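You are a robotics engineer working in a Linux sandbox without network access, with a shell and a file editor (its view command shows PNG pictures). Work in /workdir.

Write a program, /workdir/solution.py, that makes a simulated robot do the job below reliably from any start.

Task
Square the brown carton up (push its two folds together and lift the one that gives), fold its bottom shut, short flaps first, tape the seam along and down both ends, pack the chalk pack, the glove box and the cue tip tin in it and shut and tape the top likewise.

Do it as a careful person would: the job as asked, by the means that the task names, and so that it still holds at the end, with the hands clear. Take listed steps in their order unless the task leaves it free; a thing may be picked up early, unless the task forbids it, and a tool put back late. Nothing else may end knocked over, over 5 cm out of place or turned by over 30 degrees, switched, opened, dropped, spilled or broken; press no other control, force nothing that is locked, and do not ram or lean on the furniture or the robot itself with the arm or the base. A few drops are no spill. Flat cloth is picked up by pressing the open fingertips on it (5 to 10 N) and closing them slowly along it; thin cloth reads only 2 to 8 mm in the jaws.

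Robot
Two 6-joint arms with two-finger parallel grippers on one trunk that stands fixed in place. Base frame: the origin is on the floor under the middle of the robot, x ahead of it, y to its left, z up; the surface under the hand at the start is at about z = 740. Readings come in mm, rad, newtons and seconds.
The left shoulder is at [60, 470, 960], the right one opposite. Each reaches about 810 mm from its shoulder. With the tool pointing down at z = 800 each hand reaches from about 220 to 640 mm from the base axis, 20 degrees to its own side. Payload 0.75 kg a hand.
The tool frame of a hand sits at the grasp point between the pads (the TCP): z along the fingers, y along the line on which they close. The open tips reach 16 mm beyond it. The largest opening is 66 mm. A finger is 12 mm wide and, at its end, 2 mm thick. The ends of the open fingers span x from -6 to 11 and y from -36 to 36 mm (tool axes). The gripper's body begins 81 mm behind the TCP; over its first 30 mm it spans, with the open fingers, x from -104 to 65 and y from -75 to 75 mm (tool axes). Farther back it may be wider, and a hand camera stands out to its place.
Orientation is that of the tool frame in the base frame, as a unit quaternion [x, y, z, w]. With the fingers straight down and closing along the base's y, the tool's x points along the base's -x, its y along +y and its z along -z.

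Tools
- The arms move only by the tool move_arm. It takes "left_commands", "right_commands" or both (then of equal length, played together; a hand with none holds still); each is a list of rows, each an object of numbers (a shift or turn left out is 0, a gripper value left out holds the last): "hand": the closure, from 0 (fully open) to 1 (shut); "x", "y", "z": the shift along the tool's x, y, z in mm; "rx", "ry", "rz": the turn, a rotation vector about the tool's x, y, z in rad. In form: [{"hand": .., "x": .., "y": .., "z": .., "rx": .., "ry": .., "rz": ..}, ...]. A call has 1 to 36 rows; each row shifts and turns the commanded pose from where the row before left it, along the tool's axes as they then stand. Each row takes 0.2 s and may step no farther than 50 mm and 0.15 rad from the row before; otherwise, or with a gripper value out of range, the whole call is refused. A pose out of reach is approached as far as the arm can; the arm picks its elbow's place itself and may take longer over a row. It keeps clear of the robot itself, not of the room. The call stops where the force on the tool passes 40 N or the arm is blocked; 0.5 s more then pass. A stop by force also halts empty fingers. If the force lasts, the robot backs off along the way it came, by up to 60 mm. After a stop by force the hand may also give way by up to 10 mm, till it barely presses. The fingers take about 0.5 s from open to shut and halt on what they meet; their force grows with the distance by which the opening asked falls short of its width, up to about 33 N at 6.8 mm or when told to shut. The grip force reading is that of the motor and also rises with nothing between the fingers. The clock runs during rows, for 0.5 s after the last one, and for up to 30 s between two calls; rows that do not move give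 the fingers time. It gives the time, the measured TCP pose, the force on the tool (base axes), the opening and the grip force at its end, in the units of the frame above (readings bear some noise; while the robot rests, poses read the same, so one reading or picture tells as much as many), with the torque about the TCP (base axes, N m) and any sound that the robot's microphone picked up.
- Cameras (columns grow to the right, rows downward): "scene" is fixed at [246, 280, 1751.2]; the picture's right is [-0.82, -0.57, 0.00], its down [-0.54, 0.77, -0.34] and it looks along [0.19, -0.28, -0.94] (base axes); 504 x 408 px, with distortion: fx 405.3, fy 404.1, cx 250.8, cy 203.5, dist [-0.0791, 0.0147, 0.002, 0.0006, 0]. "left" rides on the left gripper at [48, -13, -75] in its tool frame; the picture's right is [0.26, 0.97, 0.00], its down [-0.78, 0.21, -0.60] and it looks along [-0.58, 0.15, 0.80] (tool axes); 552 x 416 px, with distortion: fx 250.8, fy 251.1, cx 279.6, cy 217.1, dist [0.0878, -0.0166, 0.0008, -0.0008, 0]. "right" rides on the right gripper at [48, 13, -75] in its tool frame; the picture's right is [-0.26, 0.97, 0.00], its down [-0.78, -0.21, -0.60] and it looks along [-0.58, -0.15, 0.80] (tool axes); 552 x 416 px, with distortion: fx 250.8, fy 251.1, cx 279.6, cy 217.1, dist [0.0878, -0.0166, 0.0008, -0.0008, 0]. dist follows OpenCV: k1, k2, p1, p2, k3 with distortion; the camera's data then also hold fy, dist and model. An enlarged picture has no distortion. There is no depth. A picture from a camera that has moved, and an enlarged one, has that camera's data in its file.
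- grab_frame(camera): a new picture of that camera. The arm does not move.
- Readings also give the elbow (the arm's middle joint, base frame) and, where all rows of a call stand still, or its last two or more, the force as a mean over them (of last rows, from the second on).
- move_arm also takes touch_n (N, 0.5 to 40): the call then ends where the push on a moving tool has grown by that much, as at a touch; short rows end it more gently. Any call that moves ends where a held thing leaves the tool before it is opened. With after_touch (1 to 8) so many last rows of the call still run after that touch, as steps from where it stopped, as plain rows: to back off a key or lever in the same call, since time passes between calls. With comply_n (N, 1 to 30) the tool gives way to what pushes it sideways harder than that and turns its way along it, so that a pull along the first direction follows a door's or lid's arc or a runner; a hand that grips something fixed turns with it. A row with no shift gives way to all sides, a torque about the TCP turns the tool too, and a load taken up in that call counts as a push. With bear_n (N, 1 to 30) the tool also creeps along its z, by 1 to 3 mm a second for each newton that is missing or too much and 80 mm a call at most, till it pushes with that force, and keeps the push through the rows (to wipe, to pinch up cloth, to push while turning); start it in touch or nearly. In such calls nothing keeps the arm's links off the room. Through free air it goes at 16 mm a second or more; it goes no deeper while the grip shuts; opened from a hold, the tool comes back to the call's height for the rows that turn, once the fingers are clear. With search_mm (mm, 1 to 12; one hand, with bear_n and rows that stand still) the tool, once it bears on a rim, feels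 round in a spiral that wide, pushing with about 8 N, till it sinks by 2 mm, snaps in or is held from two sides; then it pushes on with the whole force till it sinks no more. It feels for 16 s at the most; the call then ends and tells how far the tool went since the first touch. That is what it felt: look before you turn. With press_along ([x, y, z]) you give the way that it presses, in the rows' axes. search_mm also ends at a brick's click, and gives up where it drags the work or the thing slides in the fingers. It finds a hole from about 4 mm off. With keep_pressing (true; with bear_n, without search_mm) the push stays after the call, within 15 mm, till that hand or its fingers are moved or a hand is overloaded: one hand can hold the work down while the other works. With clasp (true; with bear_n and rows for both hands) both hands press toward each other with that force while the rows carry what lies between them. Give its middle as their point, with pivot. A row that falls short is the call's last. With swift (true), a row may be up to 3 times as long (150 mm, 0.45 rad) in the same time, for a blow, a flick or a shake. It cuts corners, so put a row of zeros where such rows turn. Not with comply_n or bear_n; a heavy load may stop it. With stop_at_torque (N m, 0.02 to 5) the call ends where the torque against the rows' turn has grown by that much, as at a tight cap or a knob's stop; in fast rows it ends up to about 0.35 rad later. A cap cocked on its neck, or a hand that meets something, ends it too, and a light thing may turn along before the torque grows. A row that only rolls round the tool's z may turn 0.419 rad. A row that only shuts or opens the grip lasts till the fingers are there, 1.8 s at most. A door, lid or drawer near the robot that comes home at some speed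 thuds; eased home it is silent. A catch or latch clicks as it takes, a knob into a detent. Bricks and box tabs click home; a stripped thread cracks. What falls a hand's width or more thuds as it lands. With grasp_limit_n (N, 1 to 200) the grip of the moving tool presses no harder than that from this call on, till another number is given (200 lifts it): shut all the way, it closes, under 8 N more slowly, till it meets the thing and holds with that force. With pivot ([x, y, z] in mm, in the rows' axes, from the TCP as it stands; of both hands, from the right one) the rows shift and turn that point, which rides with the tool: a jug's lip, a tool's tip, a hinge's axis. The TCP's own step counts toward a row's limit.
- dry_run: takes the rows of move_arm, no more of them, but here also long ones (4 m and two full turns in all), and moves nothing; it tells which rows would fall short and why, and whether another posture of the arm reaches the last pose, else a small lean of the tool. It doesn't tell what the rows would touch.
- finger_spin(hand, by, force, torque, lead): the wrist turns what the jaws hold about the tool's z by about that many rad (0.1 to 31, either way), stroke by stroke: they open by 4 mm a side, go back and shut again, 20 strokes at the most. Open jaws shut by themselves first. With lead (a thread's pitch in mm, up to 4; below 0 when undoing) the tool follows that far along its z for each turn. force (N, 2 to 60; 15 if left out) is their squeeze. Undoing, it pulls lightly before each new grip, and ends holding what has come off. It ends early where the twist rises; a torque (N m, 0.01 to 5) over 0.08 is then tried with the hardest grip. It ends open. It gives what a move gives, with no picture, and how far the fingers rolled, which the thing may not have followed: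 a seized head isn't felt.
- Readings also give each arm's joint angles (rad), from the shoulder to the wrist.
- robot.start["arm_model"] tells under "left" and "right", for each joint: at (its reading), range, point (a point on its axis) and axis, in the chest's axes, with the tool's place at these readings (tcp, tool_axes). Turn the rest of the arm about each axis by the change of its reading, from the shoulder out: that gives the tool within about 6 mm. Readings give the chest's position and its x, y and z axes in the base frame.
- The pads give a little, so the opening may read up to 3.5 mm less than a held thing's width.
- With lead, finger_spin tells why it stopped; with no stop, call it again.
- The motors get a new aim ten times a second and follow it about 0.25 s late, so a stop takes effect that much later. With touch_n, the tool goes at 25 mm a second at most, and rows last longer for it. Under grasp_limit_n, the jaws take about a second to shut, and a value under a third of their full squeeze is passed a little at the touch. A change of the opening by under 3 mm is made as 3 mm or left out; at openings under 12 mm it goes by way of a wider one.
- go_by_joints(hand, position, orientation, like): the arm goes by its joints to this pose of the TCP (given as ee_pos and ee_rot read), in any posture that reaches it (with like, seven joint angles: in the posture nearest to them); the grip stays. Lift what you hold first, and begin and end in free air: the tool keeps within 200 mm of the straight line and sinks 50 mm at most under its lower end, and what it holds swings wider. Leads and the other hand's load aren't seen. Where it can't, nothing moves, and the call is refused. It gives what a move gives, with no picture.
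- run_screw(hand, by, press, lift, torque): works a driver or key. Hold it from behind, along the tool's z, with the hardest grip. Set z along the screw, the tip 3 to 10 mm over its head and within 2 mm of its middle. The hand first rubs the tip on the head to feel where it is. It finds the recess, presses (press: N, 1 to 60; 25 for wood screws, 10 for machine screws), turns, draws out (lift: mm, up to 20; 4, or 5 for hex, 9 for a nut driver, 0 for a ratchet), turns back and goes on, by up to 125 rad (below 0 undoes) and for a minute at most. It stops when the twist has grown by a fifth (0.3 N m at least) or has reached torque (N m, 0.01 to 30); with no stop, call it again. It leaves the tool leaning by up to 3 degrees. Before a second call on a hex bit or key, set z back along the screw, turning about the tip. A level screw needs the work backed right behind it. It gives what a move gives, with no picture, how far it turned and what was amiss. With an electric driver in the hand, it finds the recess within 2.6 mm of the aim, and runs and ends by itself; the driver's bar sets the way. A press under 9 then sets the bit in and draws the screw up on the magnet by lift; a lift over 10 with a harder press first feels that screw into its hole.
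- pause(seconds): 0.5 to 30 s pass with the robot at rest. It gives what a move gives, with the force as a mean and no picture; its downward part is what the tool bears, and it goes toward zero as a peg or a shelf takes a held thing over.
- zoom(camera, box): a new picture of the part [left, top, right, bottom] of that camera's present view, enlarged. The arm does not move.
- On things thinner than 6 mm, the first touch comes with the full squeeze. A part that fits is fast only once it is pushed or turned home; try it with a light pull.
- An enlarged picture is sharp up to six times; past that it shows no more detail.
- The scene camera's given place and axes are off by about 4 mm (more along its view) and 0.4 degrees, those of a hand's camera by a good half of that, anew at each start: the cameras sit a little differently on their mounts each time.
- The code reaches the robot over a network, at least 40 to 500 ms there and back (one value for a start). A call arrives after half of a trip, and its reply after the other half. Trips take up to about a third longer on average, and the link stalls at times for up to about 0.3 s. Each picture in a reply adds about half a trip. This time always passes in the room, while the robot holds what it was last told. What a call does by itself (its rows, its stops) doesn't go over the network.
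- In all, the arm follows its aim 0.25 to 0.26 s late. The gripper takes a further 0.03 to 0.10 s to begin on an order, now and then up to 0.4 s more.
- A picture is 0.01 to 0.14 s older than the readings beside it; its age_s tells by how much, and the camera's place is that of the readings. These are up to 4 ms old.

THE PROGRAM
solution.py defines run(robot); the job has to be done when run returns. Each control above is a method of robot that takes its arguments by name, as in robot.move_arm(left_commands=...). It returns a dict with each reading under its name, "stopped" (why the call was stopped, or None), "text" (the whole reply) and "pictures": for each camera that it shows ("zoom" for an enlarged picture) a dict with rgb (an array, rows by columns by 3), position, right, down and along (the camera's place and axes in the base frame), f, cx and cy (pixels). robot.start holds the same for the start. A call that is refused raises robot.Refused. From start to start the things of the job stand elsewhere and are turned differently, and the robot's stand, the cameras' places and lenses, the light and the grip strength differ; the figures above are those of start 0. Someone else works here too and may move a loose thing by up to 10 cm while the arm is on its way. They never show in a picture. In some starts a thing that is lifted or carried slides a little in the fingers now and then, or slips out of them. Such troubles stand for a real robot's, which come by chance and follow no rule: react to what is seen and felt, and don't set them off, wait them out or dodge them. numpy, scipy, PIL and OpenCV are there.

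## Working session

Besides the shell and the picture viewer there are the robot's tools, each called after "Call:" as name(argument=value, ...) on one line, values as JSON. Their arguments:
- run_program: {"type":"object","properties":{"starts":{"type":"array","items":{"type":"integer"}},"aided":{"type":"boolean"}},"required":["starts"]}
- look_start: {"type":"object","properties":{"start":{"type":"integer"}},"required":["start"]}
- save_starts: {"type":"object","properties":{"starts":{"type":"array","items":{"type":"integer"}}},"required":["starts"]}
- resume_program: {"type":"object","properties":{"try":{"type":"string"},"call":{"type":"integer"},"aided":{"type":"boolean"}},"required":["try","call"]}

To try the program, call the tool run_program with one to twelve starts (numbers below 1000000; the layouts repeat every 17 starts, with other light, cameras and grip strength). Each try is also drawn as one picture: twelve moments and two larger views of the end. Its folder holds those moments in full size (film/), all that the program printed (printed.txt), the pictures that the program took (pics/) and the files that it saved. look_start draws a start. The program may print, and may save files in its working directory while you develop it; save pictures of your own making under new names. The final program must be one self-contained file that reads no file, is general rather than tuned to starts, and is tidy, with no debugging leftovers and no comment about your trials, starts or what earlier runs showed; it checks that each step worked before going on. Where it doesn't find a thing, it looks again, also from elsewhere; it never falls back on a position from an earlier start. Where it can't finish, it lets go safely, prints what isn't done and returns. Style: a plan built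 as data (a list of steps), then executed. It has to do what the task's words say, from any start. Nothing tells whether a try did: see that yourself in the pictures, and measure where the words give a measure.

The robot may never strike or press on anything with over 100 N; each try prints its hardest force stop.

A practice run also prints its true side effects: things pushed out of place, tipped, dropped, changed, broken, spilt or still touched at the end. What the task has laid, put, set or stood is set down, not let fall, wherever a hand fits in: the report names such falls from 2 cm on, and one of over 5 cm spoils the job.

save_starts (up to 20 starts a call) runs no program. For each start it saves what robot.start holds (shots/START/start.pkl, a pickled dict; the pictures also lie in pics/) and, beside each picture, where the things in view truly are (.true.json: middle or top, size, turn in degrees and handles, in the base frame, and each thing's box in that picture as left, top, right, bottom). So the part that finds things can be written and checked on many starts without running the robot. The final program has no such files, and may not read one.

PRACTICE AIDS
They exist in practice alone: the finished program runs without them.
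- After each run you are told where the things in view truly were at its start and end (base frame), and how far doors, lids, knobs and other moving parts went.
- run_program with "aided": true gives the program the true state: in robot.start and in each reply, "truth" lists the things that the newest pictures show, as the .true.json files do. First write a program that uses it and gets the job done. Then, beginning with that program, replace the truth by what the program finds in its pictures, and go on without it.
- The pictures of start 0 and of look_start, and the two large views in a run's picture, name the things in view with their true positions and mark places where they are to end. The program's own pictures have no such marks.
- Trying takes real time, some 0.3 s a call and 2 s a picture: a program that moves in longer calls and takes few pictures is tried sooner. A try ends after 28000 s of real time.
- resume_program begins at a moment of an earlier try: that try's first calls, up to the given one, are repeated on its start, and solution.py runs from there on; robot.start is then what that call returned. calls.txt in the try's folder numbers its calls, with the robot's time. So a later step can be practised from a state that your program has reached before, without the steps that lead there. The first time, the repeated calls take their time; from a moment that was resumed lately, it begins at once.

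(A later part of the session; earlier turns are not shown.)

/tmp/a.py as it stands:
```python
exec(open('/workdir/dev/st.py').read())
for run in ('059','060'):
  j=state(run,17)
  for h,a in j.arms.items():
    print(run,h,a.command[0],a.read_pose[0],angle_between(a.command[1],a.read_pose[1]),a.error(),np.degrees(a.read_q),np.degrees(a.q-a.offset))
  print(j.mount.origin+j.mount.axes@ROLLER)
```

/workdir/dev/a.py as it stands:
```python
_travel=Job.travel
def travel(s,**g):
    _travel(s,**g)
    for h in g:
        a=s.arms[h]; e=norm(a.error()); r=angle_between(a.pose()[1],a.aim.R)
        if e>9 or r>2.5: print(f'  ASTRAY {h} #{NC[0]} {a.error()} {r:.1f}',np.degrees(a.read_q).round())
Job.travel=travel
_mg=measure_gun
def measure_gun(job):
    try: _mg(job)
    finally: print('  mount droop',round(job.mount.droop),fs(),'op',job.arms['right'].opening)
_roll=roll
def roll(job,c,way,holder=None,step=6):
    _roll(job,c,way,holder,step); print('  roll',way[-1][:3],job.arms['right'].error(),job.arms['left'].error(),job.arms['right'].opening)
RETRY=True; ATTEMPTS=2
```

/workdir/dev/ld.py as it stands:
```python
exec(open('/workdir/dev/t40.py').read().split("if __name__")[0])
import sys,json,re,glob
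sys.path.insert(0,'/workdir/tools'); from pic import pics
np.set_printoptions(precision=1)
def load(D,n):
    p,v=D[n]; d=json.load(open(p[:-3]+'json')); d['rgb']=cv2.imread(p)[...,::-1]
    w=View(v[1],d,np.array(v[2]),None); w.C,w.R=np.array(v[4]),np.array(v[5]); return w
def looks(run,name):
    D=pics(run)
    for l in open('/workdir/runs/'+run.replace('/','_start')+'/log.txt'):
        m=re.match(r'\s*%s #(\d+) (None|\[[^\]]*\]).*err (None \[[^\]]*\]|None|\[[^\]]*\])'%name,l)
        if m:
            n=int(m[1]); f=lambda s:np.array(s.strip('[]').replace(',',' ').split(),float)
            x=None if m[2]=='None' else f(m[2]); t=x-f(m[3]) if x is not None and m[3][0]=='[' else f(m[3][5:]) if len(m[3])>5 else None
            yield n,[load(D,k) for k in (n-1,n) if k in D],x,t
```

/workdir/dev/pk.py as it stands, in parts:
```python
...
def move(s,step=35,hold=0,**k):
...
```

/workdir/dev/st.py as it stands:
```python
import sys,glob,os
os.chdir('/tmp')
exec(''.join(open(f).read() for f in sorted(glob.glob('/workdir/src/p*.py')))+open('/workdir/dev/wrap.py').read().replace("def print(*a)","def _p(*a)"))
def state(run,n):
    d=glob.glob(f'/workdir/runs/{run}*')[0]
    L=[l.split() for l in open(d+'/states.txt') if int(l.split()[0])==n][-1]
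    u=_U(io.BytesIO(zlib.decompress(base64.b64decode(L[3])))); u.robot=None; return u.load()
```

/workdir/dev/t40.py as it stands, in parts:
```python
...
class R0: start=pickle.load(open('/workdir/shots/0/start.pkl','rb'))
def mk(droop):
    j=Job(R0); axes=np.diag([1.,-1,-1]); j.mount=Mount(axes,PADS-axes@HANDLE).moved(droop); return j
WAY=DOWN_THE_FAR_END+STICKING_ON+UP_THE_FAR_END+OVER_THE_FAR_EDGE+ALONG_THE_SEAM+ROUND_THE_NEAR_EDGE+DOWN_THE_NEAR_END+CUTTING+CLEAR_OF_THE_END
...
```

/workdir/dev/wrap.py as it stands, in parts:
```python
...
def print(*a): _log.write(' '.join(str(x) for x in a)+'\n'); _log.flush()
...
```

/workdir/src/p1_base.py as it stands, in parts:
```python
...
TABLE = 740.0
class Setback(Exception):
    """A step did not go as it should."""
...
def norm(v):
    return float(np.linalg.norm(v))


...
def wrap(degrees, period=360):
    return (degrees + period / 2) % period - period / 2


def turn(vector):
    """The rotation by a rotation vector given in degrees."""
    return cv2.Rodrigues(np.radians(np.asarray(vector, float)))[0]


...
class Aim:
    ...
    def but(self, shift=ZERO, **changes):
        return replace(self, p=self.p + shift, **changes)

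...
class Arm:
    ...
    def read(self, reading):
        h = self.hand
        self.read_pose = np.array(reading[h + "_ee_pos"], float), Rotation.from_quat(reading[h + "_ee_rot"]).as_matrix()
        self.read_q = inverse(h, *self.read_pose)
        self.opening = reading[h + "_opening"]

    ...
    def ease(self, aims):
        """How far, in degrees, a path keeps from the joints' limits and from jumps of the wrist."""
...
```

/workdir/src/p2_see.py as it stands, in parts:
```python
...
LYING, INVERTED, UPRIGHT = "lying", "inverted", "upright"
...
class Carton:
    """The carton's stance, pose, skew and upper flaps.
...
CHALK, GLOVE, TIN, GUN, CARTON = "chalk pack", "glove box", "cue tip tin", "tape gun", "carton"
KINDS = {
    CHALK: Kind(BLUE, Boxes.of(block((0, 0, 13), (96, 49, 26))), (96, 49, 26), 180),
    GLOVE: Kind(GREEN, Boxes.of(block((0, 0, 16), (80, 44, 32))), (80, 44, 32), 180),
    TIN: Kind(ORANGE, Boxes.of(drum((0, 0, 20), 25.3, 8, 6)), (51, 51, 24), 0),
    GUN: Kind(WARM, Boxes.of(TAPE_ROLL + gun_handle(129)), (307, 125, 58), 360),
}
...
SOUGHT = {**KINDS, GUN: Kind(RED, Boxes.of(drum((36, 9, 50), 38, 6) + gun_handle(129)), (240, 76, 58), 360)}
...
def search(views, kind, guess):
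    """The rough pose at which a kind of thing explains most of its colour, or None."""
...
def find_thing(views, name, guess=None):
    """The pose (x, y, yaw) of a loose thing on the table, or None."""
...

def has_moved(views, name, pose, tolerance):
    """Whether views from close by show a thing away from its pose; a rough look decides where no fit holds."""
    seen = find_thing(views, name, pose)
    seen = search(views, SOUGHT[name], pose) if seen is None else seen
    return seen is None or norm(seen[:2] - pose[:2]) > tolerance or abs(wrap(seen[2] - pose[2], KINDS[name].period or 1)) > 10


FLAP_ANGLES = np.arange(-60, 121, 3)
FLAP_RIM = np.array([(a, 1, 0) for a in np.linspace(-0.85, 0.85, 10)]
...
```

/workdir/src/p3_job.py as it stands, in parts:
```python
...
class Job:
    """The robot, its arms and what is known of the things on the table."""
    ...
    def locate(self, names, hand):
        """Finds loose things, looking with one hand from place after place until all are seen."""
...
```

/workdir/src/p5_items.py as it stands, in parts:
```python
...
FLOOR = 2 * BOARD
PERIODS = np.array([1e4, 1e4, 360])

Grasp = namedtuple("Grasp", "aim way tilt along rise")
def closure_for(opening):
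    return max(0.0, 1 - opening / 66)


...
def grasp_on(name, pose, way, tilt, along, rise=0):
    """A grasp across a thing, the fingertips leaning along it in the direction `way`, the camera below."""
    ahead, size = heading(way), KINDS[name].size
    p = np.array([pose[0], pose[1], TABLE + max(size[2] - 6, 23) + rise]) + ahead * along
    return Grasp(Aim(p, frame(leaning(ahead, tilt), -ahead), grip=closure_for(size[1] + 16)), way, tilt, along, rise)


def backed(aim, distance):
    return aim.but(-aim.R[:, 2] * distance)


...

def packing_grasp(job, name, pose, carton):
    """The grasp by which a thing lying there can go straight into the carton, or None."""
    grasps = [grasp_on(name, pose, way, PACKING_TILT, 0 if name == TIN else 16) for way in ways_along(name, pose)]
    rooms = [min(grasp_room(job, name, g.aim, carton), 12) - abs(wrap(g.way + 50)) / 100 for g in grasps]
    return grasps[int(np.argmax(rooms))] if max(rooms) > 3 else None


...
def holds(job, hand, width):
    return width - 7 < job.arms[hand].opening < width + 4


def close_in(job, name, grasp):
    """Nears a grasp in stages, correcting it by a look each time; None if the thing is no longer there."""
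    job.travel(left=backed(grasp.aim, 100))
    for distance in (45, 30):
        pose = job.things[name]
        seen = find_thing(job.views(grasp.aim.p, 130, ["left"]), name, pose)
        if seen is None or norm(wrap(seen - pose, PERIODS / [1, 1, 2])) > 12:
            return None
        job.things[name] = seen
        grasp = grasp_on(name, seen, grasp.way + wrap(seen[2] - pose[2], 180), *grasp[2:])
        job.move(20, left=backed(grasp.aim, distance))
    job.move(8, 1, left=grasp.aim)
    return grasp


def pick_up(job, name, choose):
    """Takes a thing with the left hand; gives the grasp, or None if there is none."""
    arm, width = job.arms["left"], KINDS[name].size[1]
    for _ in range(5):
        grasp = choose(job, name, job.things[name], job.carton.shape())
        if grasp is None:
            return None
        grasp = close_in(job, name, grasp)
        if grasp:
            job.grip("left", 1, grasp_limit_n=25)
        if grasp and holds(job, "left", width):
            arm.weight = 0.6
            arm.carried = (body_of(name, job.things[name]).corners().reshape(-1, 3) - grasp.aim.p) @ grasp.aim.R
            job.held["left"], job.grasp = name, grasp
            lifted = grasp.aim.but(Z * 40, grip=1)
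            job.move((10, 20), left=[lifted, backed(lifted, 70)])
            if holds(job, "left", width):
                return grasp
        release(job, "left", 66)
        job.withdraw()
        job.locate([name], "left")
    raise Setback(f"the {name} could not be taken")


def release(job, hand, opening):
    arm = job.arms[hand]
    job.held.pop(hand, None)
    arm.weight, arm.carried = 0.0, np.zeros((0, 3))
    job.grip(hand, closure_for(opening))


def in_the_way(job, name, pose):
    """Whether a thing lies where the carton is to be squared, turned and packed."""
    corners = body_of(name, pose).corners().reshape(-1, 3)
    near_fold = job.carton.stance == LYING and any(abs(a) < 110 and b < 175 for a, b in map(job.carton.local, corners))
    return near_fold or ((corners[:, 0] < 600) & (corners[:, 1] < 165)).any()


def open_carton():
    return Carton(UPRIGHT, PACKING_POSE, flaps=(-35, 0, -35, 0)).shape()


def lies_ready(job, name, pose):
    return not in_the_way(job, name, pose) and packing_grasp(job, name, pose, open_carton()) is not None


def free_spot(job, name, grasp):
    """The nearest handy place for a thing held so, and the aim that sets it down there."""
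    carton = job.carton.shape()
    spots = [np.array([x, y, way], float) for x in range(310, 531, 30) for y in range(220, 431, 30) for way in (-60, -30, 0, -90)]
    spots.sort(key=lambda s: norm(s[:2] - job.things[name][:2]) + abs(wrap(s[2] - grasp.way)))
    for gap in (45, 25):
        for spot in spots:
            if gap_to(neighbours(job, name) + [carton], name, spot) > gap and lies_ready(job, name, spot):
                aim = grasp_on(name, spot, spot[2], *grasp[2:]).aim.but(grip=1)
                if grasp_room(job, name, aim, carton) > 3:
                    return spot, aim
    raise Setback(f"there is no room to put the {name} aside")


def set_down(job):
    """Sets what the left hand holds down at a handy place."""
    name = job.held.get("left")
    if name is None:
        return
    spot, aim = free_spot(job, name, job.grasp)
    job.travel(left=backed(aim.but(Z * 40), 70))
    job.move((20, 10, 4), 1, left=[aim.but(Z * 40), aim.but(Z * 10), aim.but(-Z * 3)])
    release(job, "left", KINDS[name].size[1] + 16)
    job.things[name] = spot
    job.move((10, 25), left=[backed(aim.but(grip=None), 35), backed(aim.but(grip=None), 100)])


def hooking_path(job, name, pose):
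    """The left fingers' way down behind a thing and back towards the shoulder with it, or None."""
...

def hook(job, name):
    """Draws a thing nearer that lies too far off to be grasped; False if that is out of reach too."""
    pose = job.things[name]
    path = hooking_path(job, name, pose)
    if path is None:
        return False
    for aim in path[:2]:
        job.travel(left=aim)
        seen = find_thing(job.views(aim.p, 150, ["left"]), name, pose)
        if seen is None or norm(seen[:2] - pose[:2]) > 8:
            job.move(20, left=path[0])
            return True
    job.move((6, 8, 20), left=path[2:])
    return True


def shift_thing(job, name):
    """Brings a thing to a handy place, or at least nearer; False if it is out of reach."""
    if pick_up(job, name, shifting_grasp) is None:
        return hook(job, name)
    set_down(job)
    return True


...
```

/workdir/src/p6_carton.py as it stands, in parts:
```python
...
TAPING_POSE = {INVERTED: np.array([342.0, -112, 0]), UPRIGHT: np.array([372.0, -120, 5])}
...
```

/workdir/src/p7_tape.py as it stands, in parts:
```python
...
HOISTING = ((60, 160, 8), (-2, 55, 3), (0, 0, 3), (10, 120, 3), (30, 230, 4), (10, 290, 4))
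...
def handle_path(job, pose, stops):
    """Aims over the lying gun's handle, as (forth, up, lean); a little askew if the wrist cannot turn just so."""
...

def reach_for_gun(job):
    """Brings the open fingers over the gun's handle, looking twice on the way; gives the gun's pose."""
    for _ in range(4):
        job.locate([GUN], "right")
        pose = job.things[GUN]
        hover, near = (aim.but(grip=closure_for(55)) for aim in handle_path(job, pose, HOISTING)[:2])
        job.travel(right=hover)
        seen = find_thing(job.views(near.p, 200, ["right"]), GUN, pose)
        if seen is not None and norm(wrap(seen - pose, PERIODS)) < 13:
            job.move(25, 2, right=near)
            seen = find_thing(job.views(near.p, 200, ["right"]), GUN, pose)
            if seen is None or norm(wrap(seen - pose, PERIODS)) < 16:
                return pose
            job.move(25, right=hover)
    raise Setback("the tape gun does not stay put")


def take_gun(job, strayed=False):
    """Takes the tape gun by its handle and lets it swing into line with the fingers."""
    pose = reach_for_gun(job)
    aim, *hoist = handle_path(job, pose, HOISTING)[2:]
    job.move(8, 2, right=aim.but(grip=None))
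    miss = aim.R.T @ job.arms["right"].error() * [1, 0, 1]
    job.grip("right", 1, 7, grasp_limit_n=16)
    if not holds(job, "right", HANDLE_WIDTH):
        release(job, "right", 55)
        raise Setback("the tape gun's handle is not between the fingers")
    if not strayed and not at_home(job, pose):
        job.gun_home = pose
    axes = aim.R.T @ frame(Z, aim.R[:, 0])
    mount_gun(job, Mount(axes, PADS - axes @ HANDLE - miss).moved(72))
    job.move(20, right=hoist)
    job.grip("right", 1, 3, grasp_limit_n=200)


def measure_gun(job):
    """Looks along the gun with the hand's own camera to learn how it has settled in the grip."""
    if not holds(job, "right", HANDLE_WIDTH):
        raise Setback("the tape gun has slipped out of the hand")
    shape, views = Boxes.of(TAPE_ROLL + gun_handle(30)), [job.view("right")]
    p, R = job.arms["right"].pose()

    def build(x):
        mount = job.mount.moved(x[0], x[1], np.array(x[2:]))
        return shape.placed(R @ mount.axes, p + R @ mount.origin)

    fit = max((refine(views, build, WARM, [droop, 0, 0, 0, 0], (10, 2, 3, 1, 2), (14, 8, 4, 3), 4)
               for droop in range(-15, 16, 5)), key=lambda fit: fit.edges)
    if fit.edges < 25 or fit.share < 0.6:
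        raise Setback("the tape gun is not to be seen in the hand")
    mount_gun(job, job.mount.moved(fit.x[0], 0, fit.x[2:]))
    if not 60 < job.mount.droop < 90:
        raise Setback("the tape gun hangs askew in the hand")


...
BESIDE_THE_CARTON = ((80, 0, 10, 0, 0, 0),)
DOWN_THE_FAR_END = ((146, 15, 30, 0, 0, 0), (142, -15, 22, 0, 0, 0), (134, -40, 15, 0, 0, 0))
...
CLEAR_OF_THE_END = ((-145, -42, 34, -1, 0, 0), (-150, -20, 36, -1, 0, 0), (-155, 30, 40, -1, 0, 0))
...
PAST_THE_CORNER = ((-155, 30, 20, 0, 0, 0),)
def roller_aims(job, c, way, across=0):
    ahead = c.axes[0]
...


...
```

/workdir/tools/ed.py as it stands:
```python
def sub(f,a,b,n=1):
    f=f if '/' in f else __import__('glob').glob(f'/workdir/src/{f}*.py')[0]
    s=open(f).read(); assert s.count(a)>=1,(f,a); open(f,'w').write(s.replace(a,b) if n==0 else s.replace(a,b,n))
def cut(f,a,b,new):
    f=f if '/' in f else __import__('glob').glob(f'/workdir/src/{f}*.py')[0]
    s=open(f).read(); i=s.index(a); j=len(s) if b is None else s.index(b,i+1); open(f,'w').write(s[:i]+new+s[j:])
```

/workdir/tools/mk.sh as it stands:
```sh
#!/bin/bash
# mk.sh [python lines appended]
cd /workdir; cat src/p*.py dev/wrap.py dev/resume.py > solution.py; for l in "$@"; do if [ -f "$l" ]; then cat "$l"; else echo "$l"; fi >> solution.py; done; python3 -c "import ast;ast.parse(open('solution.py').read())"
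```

```bash
cd /workdir && python3 - <<'E'
exec(open('tools/ed.py').read())
cut('p2','def has_moved(','FLAP_ANGLES =','''def has_moved(views, name, pose):
    """Whether views from close by, which tell little along a long thing, show it away from its pose."""
    kind, seen = KINDS[name], search(views, SOUGHT[name], pose)
    if seen is None:
        return True
    along, across, spin = np.abs((seen - pose) @ turn(Z * pose[2]))
    return along > min(kind.size[0] / 3, 32) or across > 14 or abs(wrap(spin, kind.period or 1)) > 12


''')
cut('p5','def close_in(','def pick_up','''def sighted(job, name, hand, target):
    """Corrects a thing's pose by a look from a hand that hovers near it; False if it is no longer there."""
    pose = job.things[name]
    seen = find_thing(job.views(target, 150, [hand]), name, pose)
    if seen is None or norm(seen[:2] - pose[:2]) > 15 or abs(wrap(seen[2] - pose[2], KINDS[name].period or 1)) > 8:
        return False
    job.things[name] = seen
    return True


def close_in(job, name, grasp):
    """Nears a grasp in stages, with a look at each; gives it as corrected, or None if the thing is no longer there."""
    job.travel(left=backed(grasp.aim, 100))
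    yaw = job.things[name][2]
    if not sighted(job, name, "left", grasp.aim.p):
        return None
    pose = job.things[name]
    grasp = grasp_on(name, pose, grasp.way + wrap(pose[2] - yaw, 180), *grasp[2:])
    job.move(20, 1, left=backed(grasp.aim, 45))
    if has_moved(job.views(grasp.aim.p, 150, ["left"]), name, pose):
        return None
    job.move((15, 8), 1, left=[backed(grasp.aim, 30), grasp.aim])
    return grasp


''')
sub('p5','PERIODS = np.array([1e4, 1e4, 360])\n','')
cut('p5','''    for aim in path[:2]:''','def shift_thing','''    for aim, rest in ((path[0], path[:1]), (path[1], path[:1])):
        pass


''')
cut('p5','def hook(','def shift_thing','''def hook(job, name):
    """Draws a thing nearer that lies too far off to be grasped; False if that is out of reach too."""
    pose = job.things[name]
    path = hooking_path(job, name, pose)
    if path is None:
        return False
    hover, over, *draw = path
    job.travel(left=hover)
    job.move(20, 1, left=over)
    job.move((8, 8, 20), left=hover if has_moved(job.views(over.p, 150, ["left"]), name, pose) else draw)
    return True


''')
cut('p7','def reach_for_gun(','def take_gun','''def reach_for_gun(job):
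    """Brings the open fingers over the gun's handle, looking twice on the way; gives the gun's pose."""
    for _ in range(4):
        job.locate([GUN], "right")
        pose = job.things[GUN]
        hover, near = (aim.but(grip=closure_for(55)) for aim in handle_path(job, pose, HOISTING)[:2])
        job.travel(right=hover)
        if sighted(job, GUN, "right", hover.p):
            job.move(25, 2, right=near)
            if not has_moved(job.views(hover.p, 200, ["right"]), GUN, pose):
                return pose
            job.move(25, right=hover)
    raise Setback("the tape gun does not stay put")


''')
sub('p5','job.views(target, 150, [hand])','job.views(target, 60 + KINDS[name].size[0] / 2, [hand])')
sub('p5','''    name = job.held.get("left")
    if name is None:
        return
''','''    name = job.held.get("left")
    if name is None:
        return
    if not holds(job, "left", KINDS[name].size[1]):
        return release(job, "left", 66)
''')
E
cat > dev/t49.py <<'E'
exec(open('/workdir/dev/ld.py').read())
run=sys.argv[1]; out=''
for name in sys.argv[2].split(','):
  last=None; s=''; ln=0
  for n,views,x,t in looks(run,name):
    if last is not None and n-ln==3 and norm(views[-1].C[:2]-last[:2])<200 and views[-1].C[2]<TABLE+190:
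        r=search(views,SOUGHT[name],last); s+=f" {n}:{int(has_moved(views,name,last))}{((r-last)@turn(Z*last[2])).round()}".replace('. ',' ').replace('  ',' ').replace('.]',']')
    last=x if x is not None else last; ln=n
  out+=f'{run} {name[:3]}{s}\n'
print(out,end='')
E
for r in 078/7 078/2 078/0 078/16 078/8 078/15; do python3 dev/t49.py $r "tape gun,chalk pack,glove box,cue tip tin" > /tmp/p_${r/\//_}.txt & done; wait; cat /tmp/p_07*.txt | grep ":" | tr -s ' ' | cut -c1-400
cat > dev/t50.py <<'E'
exec(open('/workdir/dev/t40.py').read().split("if __name__")[0])
j=Job(R0); j.things={TIN:np.array([409,254,0.]),GLOVE:np.array([520,400,-60.])}
E
grep -E "glove|cue" runs/078_start8/log.txt | sed -n '1,12p' | cut -c1-70
```

```text
078/0 tap 207:0[ 1 -0 0] 430:0[ 1 -0 0]
078/0 cha 291:0[ -0 -2 182] 294:0[0 1 2]
078/0 glo 104:0[-1 1 1] 107:0[0 0 0] 317:0[-1 -0 1] 320:0[6 0 0]
078/0 cue 87:0[1 1 0] 90:0[-1 1 0] 347:0[0 2 0] 350:0[-1 2 0]
078/15 tap 210:0[-3 -2 0] 436:0[-2 0 0]
078/15 cha 114:0[-3 3 0] 117:0[1 1 1] 297:0[ 1 -0 0] 300:0[0 0 0]
078/15 glo 86:0[-1 -0 0] 89:1[ 33 39 175] 97:0[ 0 0 -1] 100:0[0 0 0] 323:0[ -3 -1 179] 326:0[ -0 -1 179]
078/15 cue 353:0[-1 0 0] 356:0[-1 1 0]
078/16 tap 207:0[1 0 0] 515:0[1 0 0]
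078/16 cha 103:0[ -1 -0 180] 106:0[-0 -1 0] 292:0[ 5 -3 179] 295:0[ 15 0 179] 303:0[ 1 -3 179] 306:0[ 13 -1 178] 314:0[ 1 -3 179] 317:0[ 13 -0 178] 325:0[ 9 -3 -2] 328:0[ 13 0 179] 336:0[ 6 -3 178] 339:0[ 7 -1 -2] 354:0[ 6 -3 -2] 357:0[ 13 -1 177] 365:0[ 4 -2 -1] 368:0[ 8 -0 179] 376:0[ 7 -3 -2] 379:0[ 3 -0 0]
078/16 glo 402:0[0 0 0] 405:0[2 0 1]
078/16 cue 86:0[0 0 0] 89:0[-1 0 0] 432:0[0 0 0] 435:0[0 1 0]
078/2 tap 190:0[ 6 -3 -1]
078/2 cha 267:0[11 -0 0] 270:0[ 13 -1 179] 278:0[10 -1 1] 281:0[ 16 -1 178] 289:0[10 0 1] 292:0[12 1 0] 300:0[10 0 0] 303:0[14 1 0] 311:0[11 0 0] 314:0[15 0 -0] 329:0[11 -0 0] 332:0[ 17 -0 179] 340:0[10 -1 0] 343:0[15 0 0] 351:0[11 -1 0] 354:0[ 19 -1 179] 362:0[10 0 1] 365:0[13 -0 -1] 373:0[11 0 1] 376:0[12 -0 -1]
078/2 cue 86:0[0 0 0] 89:0[-1 -1 0]
078/7 tap 208:0[2 3 0] 454:0[2 3 1] 497:0[2 3 1]
078/7 cha 293:0[ 1 -1 0] 296:0[-1 0 0] 315:0[ 1 -1 0] 318:0[-1 0 0]
078/7 glo 88:0[ 0 -4 180] 91:0[ -3 -1 178] 341:0[ 3 -2 179] 344:0[-1 -0 -1]
078/7 cue 105:0[-3 -0 0] 108:0[-1 2 0] 371:0[ 0 -2 0] 374:0[0 0 0]
078/8 tap 306:0[ 2 -0 0] 529:0[3 1 0]
078/8 cha 103:0[-4 2 -0] 106:0[0 0 0] 116:0[-1 -0 0] 130:0[ 2 -3 1] 133:0[0 0 0] 150:0[0 0 0] 167:0[0 0 0] 181:0[ 2 -2 1] 184:0[0 0 0] 201:0[0 0 0] 390:0[-1 -1 0] 393:0[-7 0 0]
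078/8 glo 86:0[-2 0 0] 89:0[-2 -0 0] 416:0[-4 0 0] 419:0[0 0 0]
078/8 cue 446:0[ 1 -2 0] 449:0[0 0 0]
  cue tip tin #83 [408.8 254.3   0. ] n86 s1.00 d1.5 err [-0.2  0.3 -0
  glove box #83 [498.8 155.9  51.6] n127 s0.88 d1.8 err [1.8 1.9 0.6] 
  glove box #86 [497.5 155.6  51.4] n127 s0.99 d1.0 err [0.5 1.6 0.4] 
  glove box #89 [497.1 154.9  51.5] n126 s1.00 d0.8 err [0.1 0.9 0.5] 
  cue tip tin #100 [409.1 254.5   0. ] n86 s1.00 d1.5 err [ 0.1  0.5 -
  glove box #100 [519.9 250.3  88.7] n146 s0.99 d1.7 err [ 1.9  2.3 -0
  cue tip tin #110 [408.9 254.3   0. ] n86 s1.00 d1.5 err [-0.1  0.3  
  glove box #110 [496.7 264.1  70.2] n93 s0.84 d1.8 err [ 2.7  2.1 -0.
  cue tip tin #127 [408.9 254.4   0. ] n69 s0.93 d1.5 err [-0.1  0.4  
  glove box #127 [491.6 270.9  70.8] n98 s0.92 d1.7 err [ 0.6  2.9 -1.
  cue tip tin #144 [408.9 254.3   0. ] n70 s0.93 d1.5 err [-0.1  0.3 -
  glove box #144 [493.5 271.2  70. ] n100 s0.82 d1.7 err [ 2.5  3.2 -2
```

```bash
cd /workdir && python3 - <<'E'
exec(open('tools/ed.py').read())
sub('p5','def packing_grasp(job, name, pose, carton):','def packing_grasp(job, name, pose, carton, room=3):')
sub('p5','if max(rooms) > 3 else None','if max(rooms) > room else None')
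sub('p5','''def lies_ready(job, name, pose):
    return not in_the_way(job, name, pose) and packing_grasp(job, name, pose, open_carton()) is not None''','''def lies_ready(job, name, pose, room=3):
    return not in_the_way(job, name, pose) and packing_grasp(job, name, pose, open_carton(), room) is not None''')
sub('p5','for gap in (45, 25):','for gap, room in ((45, 10), (25, 8), (25, 4)):')
sub('p5','and lies_ready(job, name, spot):','and lies_ready(job, name, spot, room):')
E
cat > dev/t48.py <<'E'
exec(open('/workdir/dev/t40.py').read().split("if __name__")[0])
for droop in (45,50,55,60,88,92):
  j=mk(droop); arm=j.arms['right']
  for st in (INVERTED,UPRIGHT):
    out=[]
    for off in ((0,0,0),(-12,-12,5),(12,12,-4),(-12,12,-4),(12,-12,4),(-12,-12,-4),(0,0,5),(0,0,-5)):
        c=Carton(st,TAPING_POSE[st]+off)
        a=roller_aims(j,c,BESIDE_THE_CARTON,-240)+roller_aims(j,c,DOWN_THE_FAR_END,-120)[:1]+roller_aims(j,c,WAY)
        b=roller_aims(j,c,CLEAR_OF_THE_END[-1:])+roller_aims(j, c, PAST_THE_CORNER, -140) + roller_aims(j, c, BESIDE_THE_CARTON, -240)
        out.append((round(arm.ease(a)),round(arm.ease(b))))
    print(droop,st,out)
E
python3 dev/t48.py; grep -h "mount droop" runs/07[048]*/log.txt | awk '{print $3}' | tr '\n' ' '
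```

```text
45 inverted [(27, 19), (24, 10), (27, 22), (28, 21), (25, 17), (28, 14), (25, 17), (28, 19)]
45 upright [(10, 18), (8, 11), (11, 21), (11, 19), (4, 14), (12, 14), (7, 16), (11, 19)]
50 inverted [(30, 21), (28, 15), (32, 25), (32, 24), (28, 19), (31, 18), (29, 20), (32, 23)]
50 upright [(17, 20), (16, 15), (17, 24), (18, 22), (14, 17), (18, 17), (16, 18), (18, 21)]
55 inverted [(33, 23), (31, 20), (34, 27), (34, 26), (31, 22), (33, 22), (31, 23), (34, 25)]
55 upright [(23, 23), (23, 18), (23, 26), (24, 24), (22, 20), (24, 21), (22, 22), (24, 24)]
60 inverted [(34, 25), (33, 22), (35, 29), (35, 27), (33, 25), (35, 24), (33, 25), (35, 27)]
60 upright [(28, 24), (28, 20), (29, 28), (30, 26), (27, 23), (30, 23), (27, 23), (30, 26)]
88 inverted [(10, 19), (19, 20), (-11, 17), (12, 15), (7, 22), (15, 15), (7, 22), (13, 15)]
88 upright [(27, 33), (33, 31), (19, 34), (29, 33), (25, 32), (32, 32), (25, 32), (29, 33)]
92 inverted [(-2, 15), (13, 17), (-11, 13), (0, 10), (-7, 19), (11, 11), (-11, 18), (2, 11)]
92 upright [(22, 32), (30, 32), (11, 31), (23, 29), (20, 33), (29, 29), (20, 33), (23, 29)]
74 80 75 78 76 76 79 82 77 71 74 71 74 76 74 63 64 77 78 79 78 78 77 78 72 72 
```

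```bash
cd /workdir && sed -i 's/if not 60 < job.mount.droop < 90:/if not 50 < job.mount.droop < 90:/' src/p7_tape.py && sed -i 's/if e>9 or r>2.5/if e>13 or r>2.5/' dev/a.py && tools/mk.sh dev/a.py "ATTEMPTS=3"
```

```text
(no output)
```

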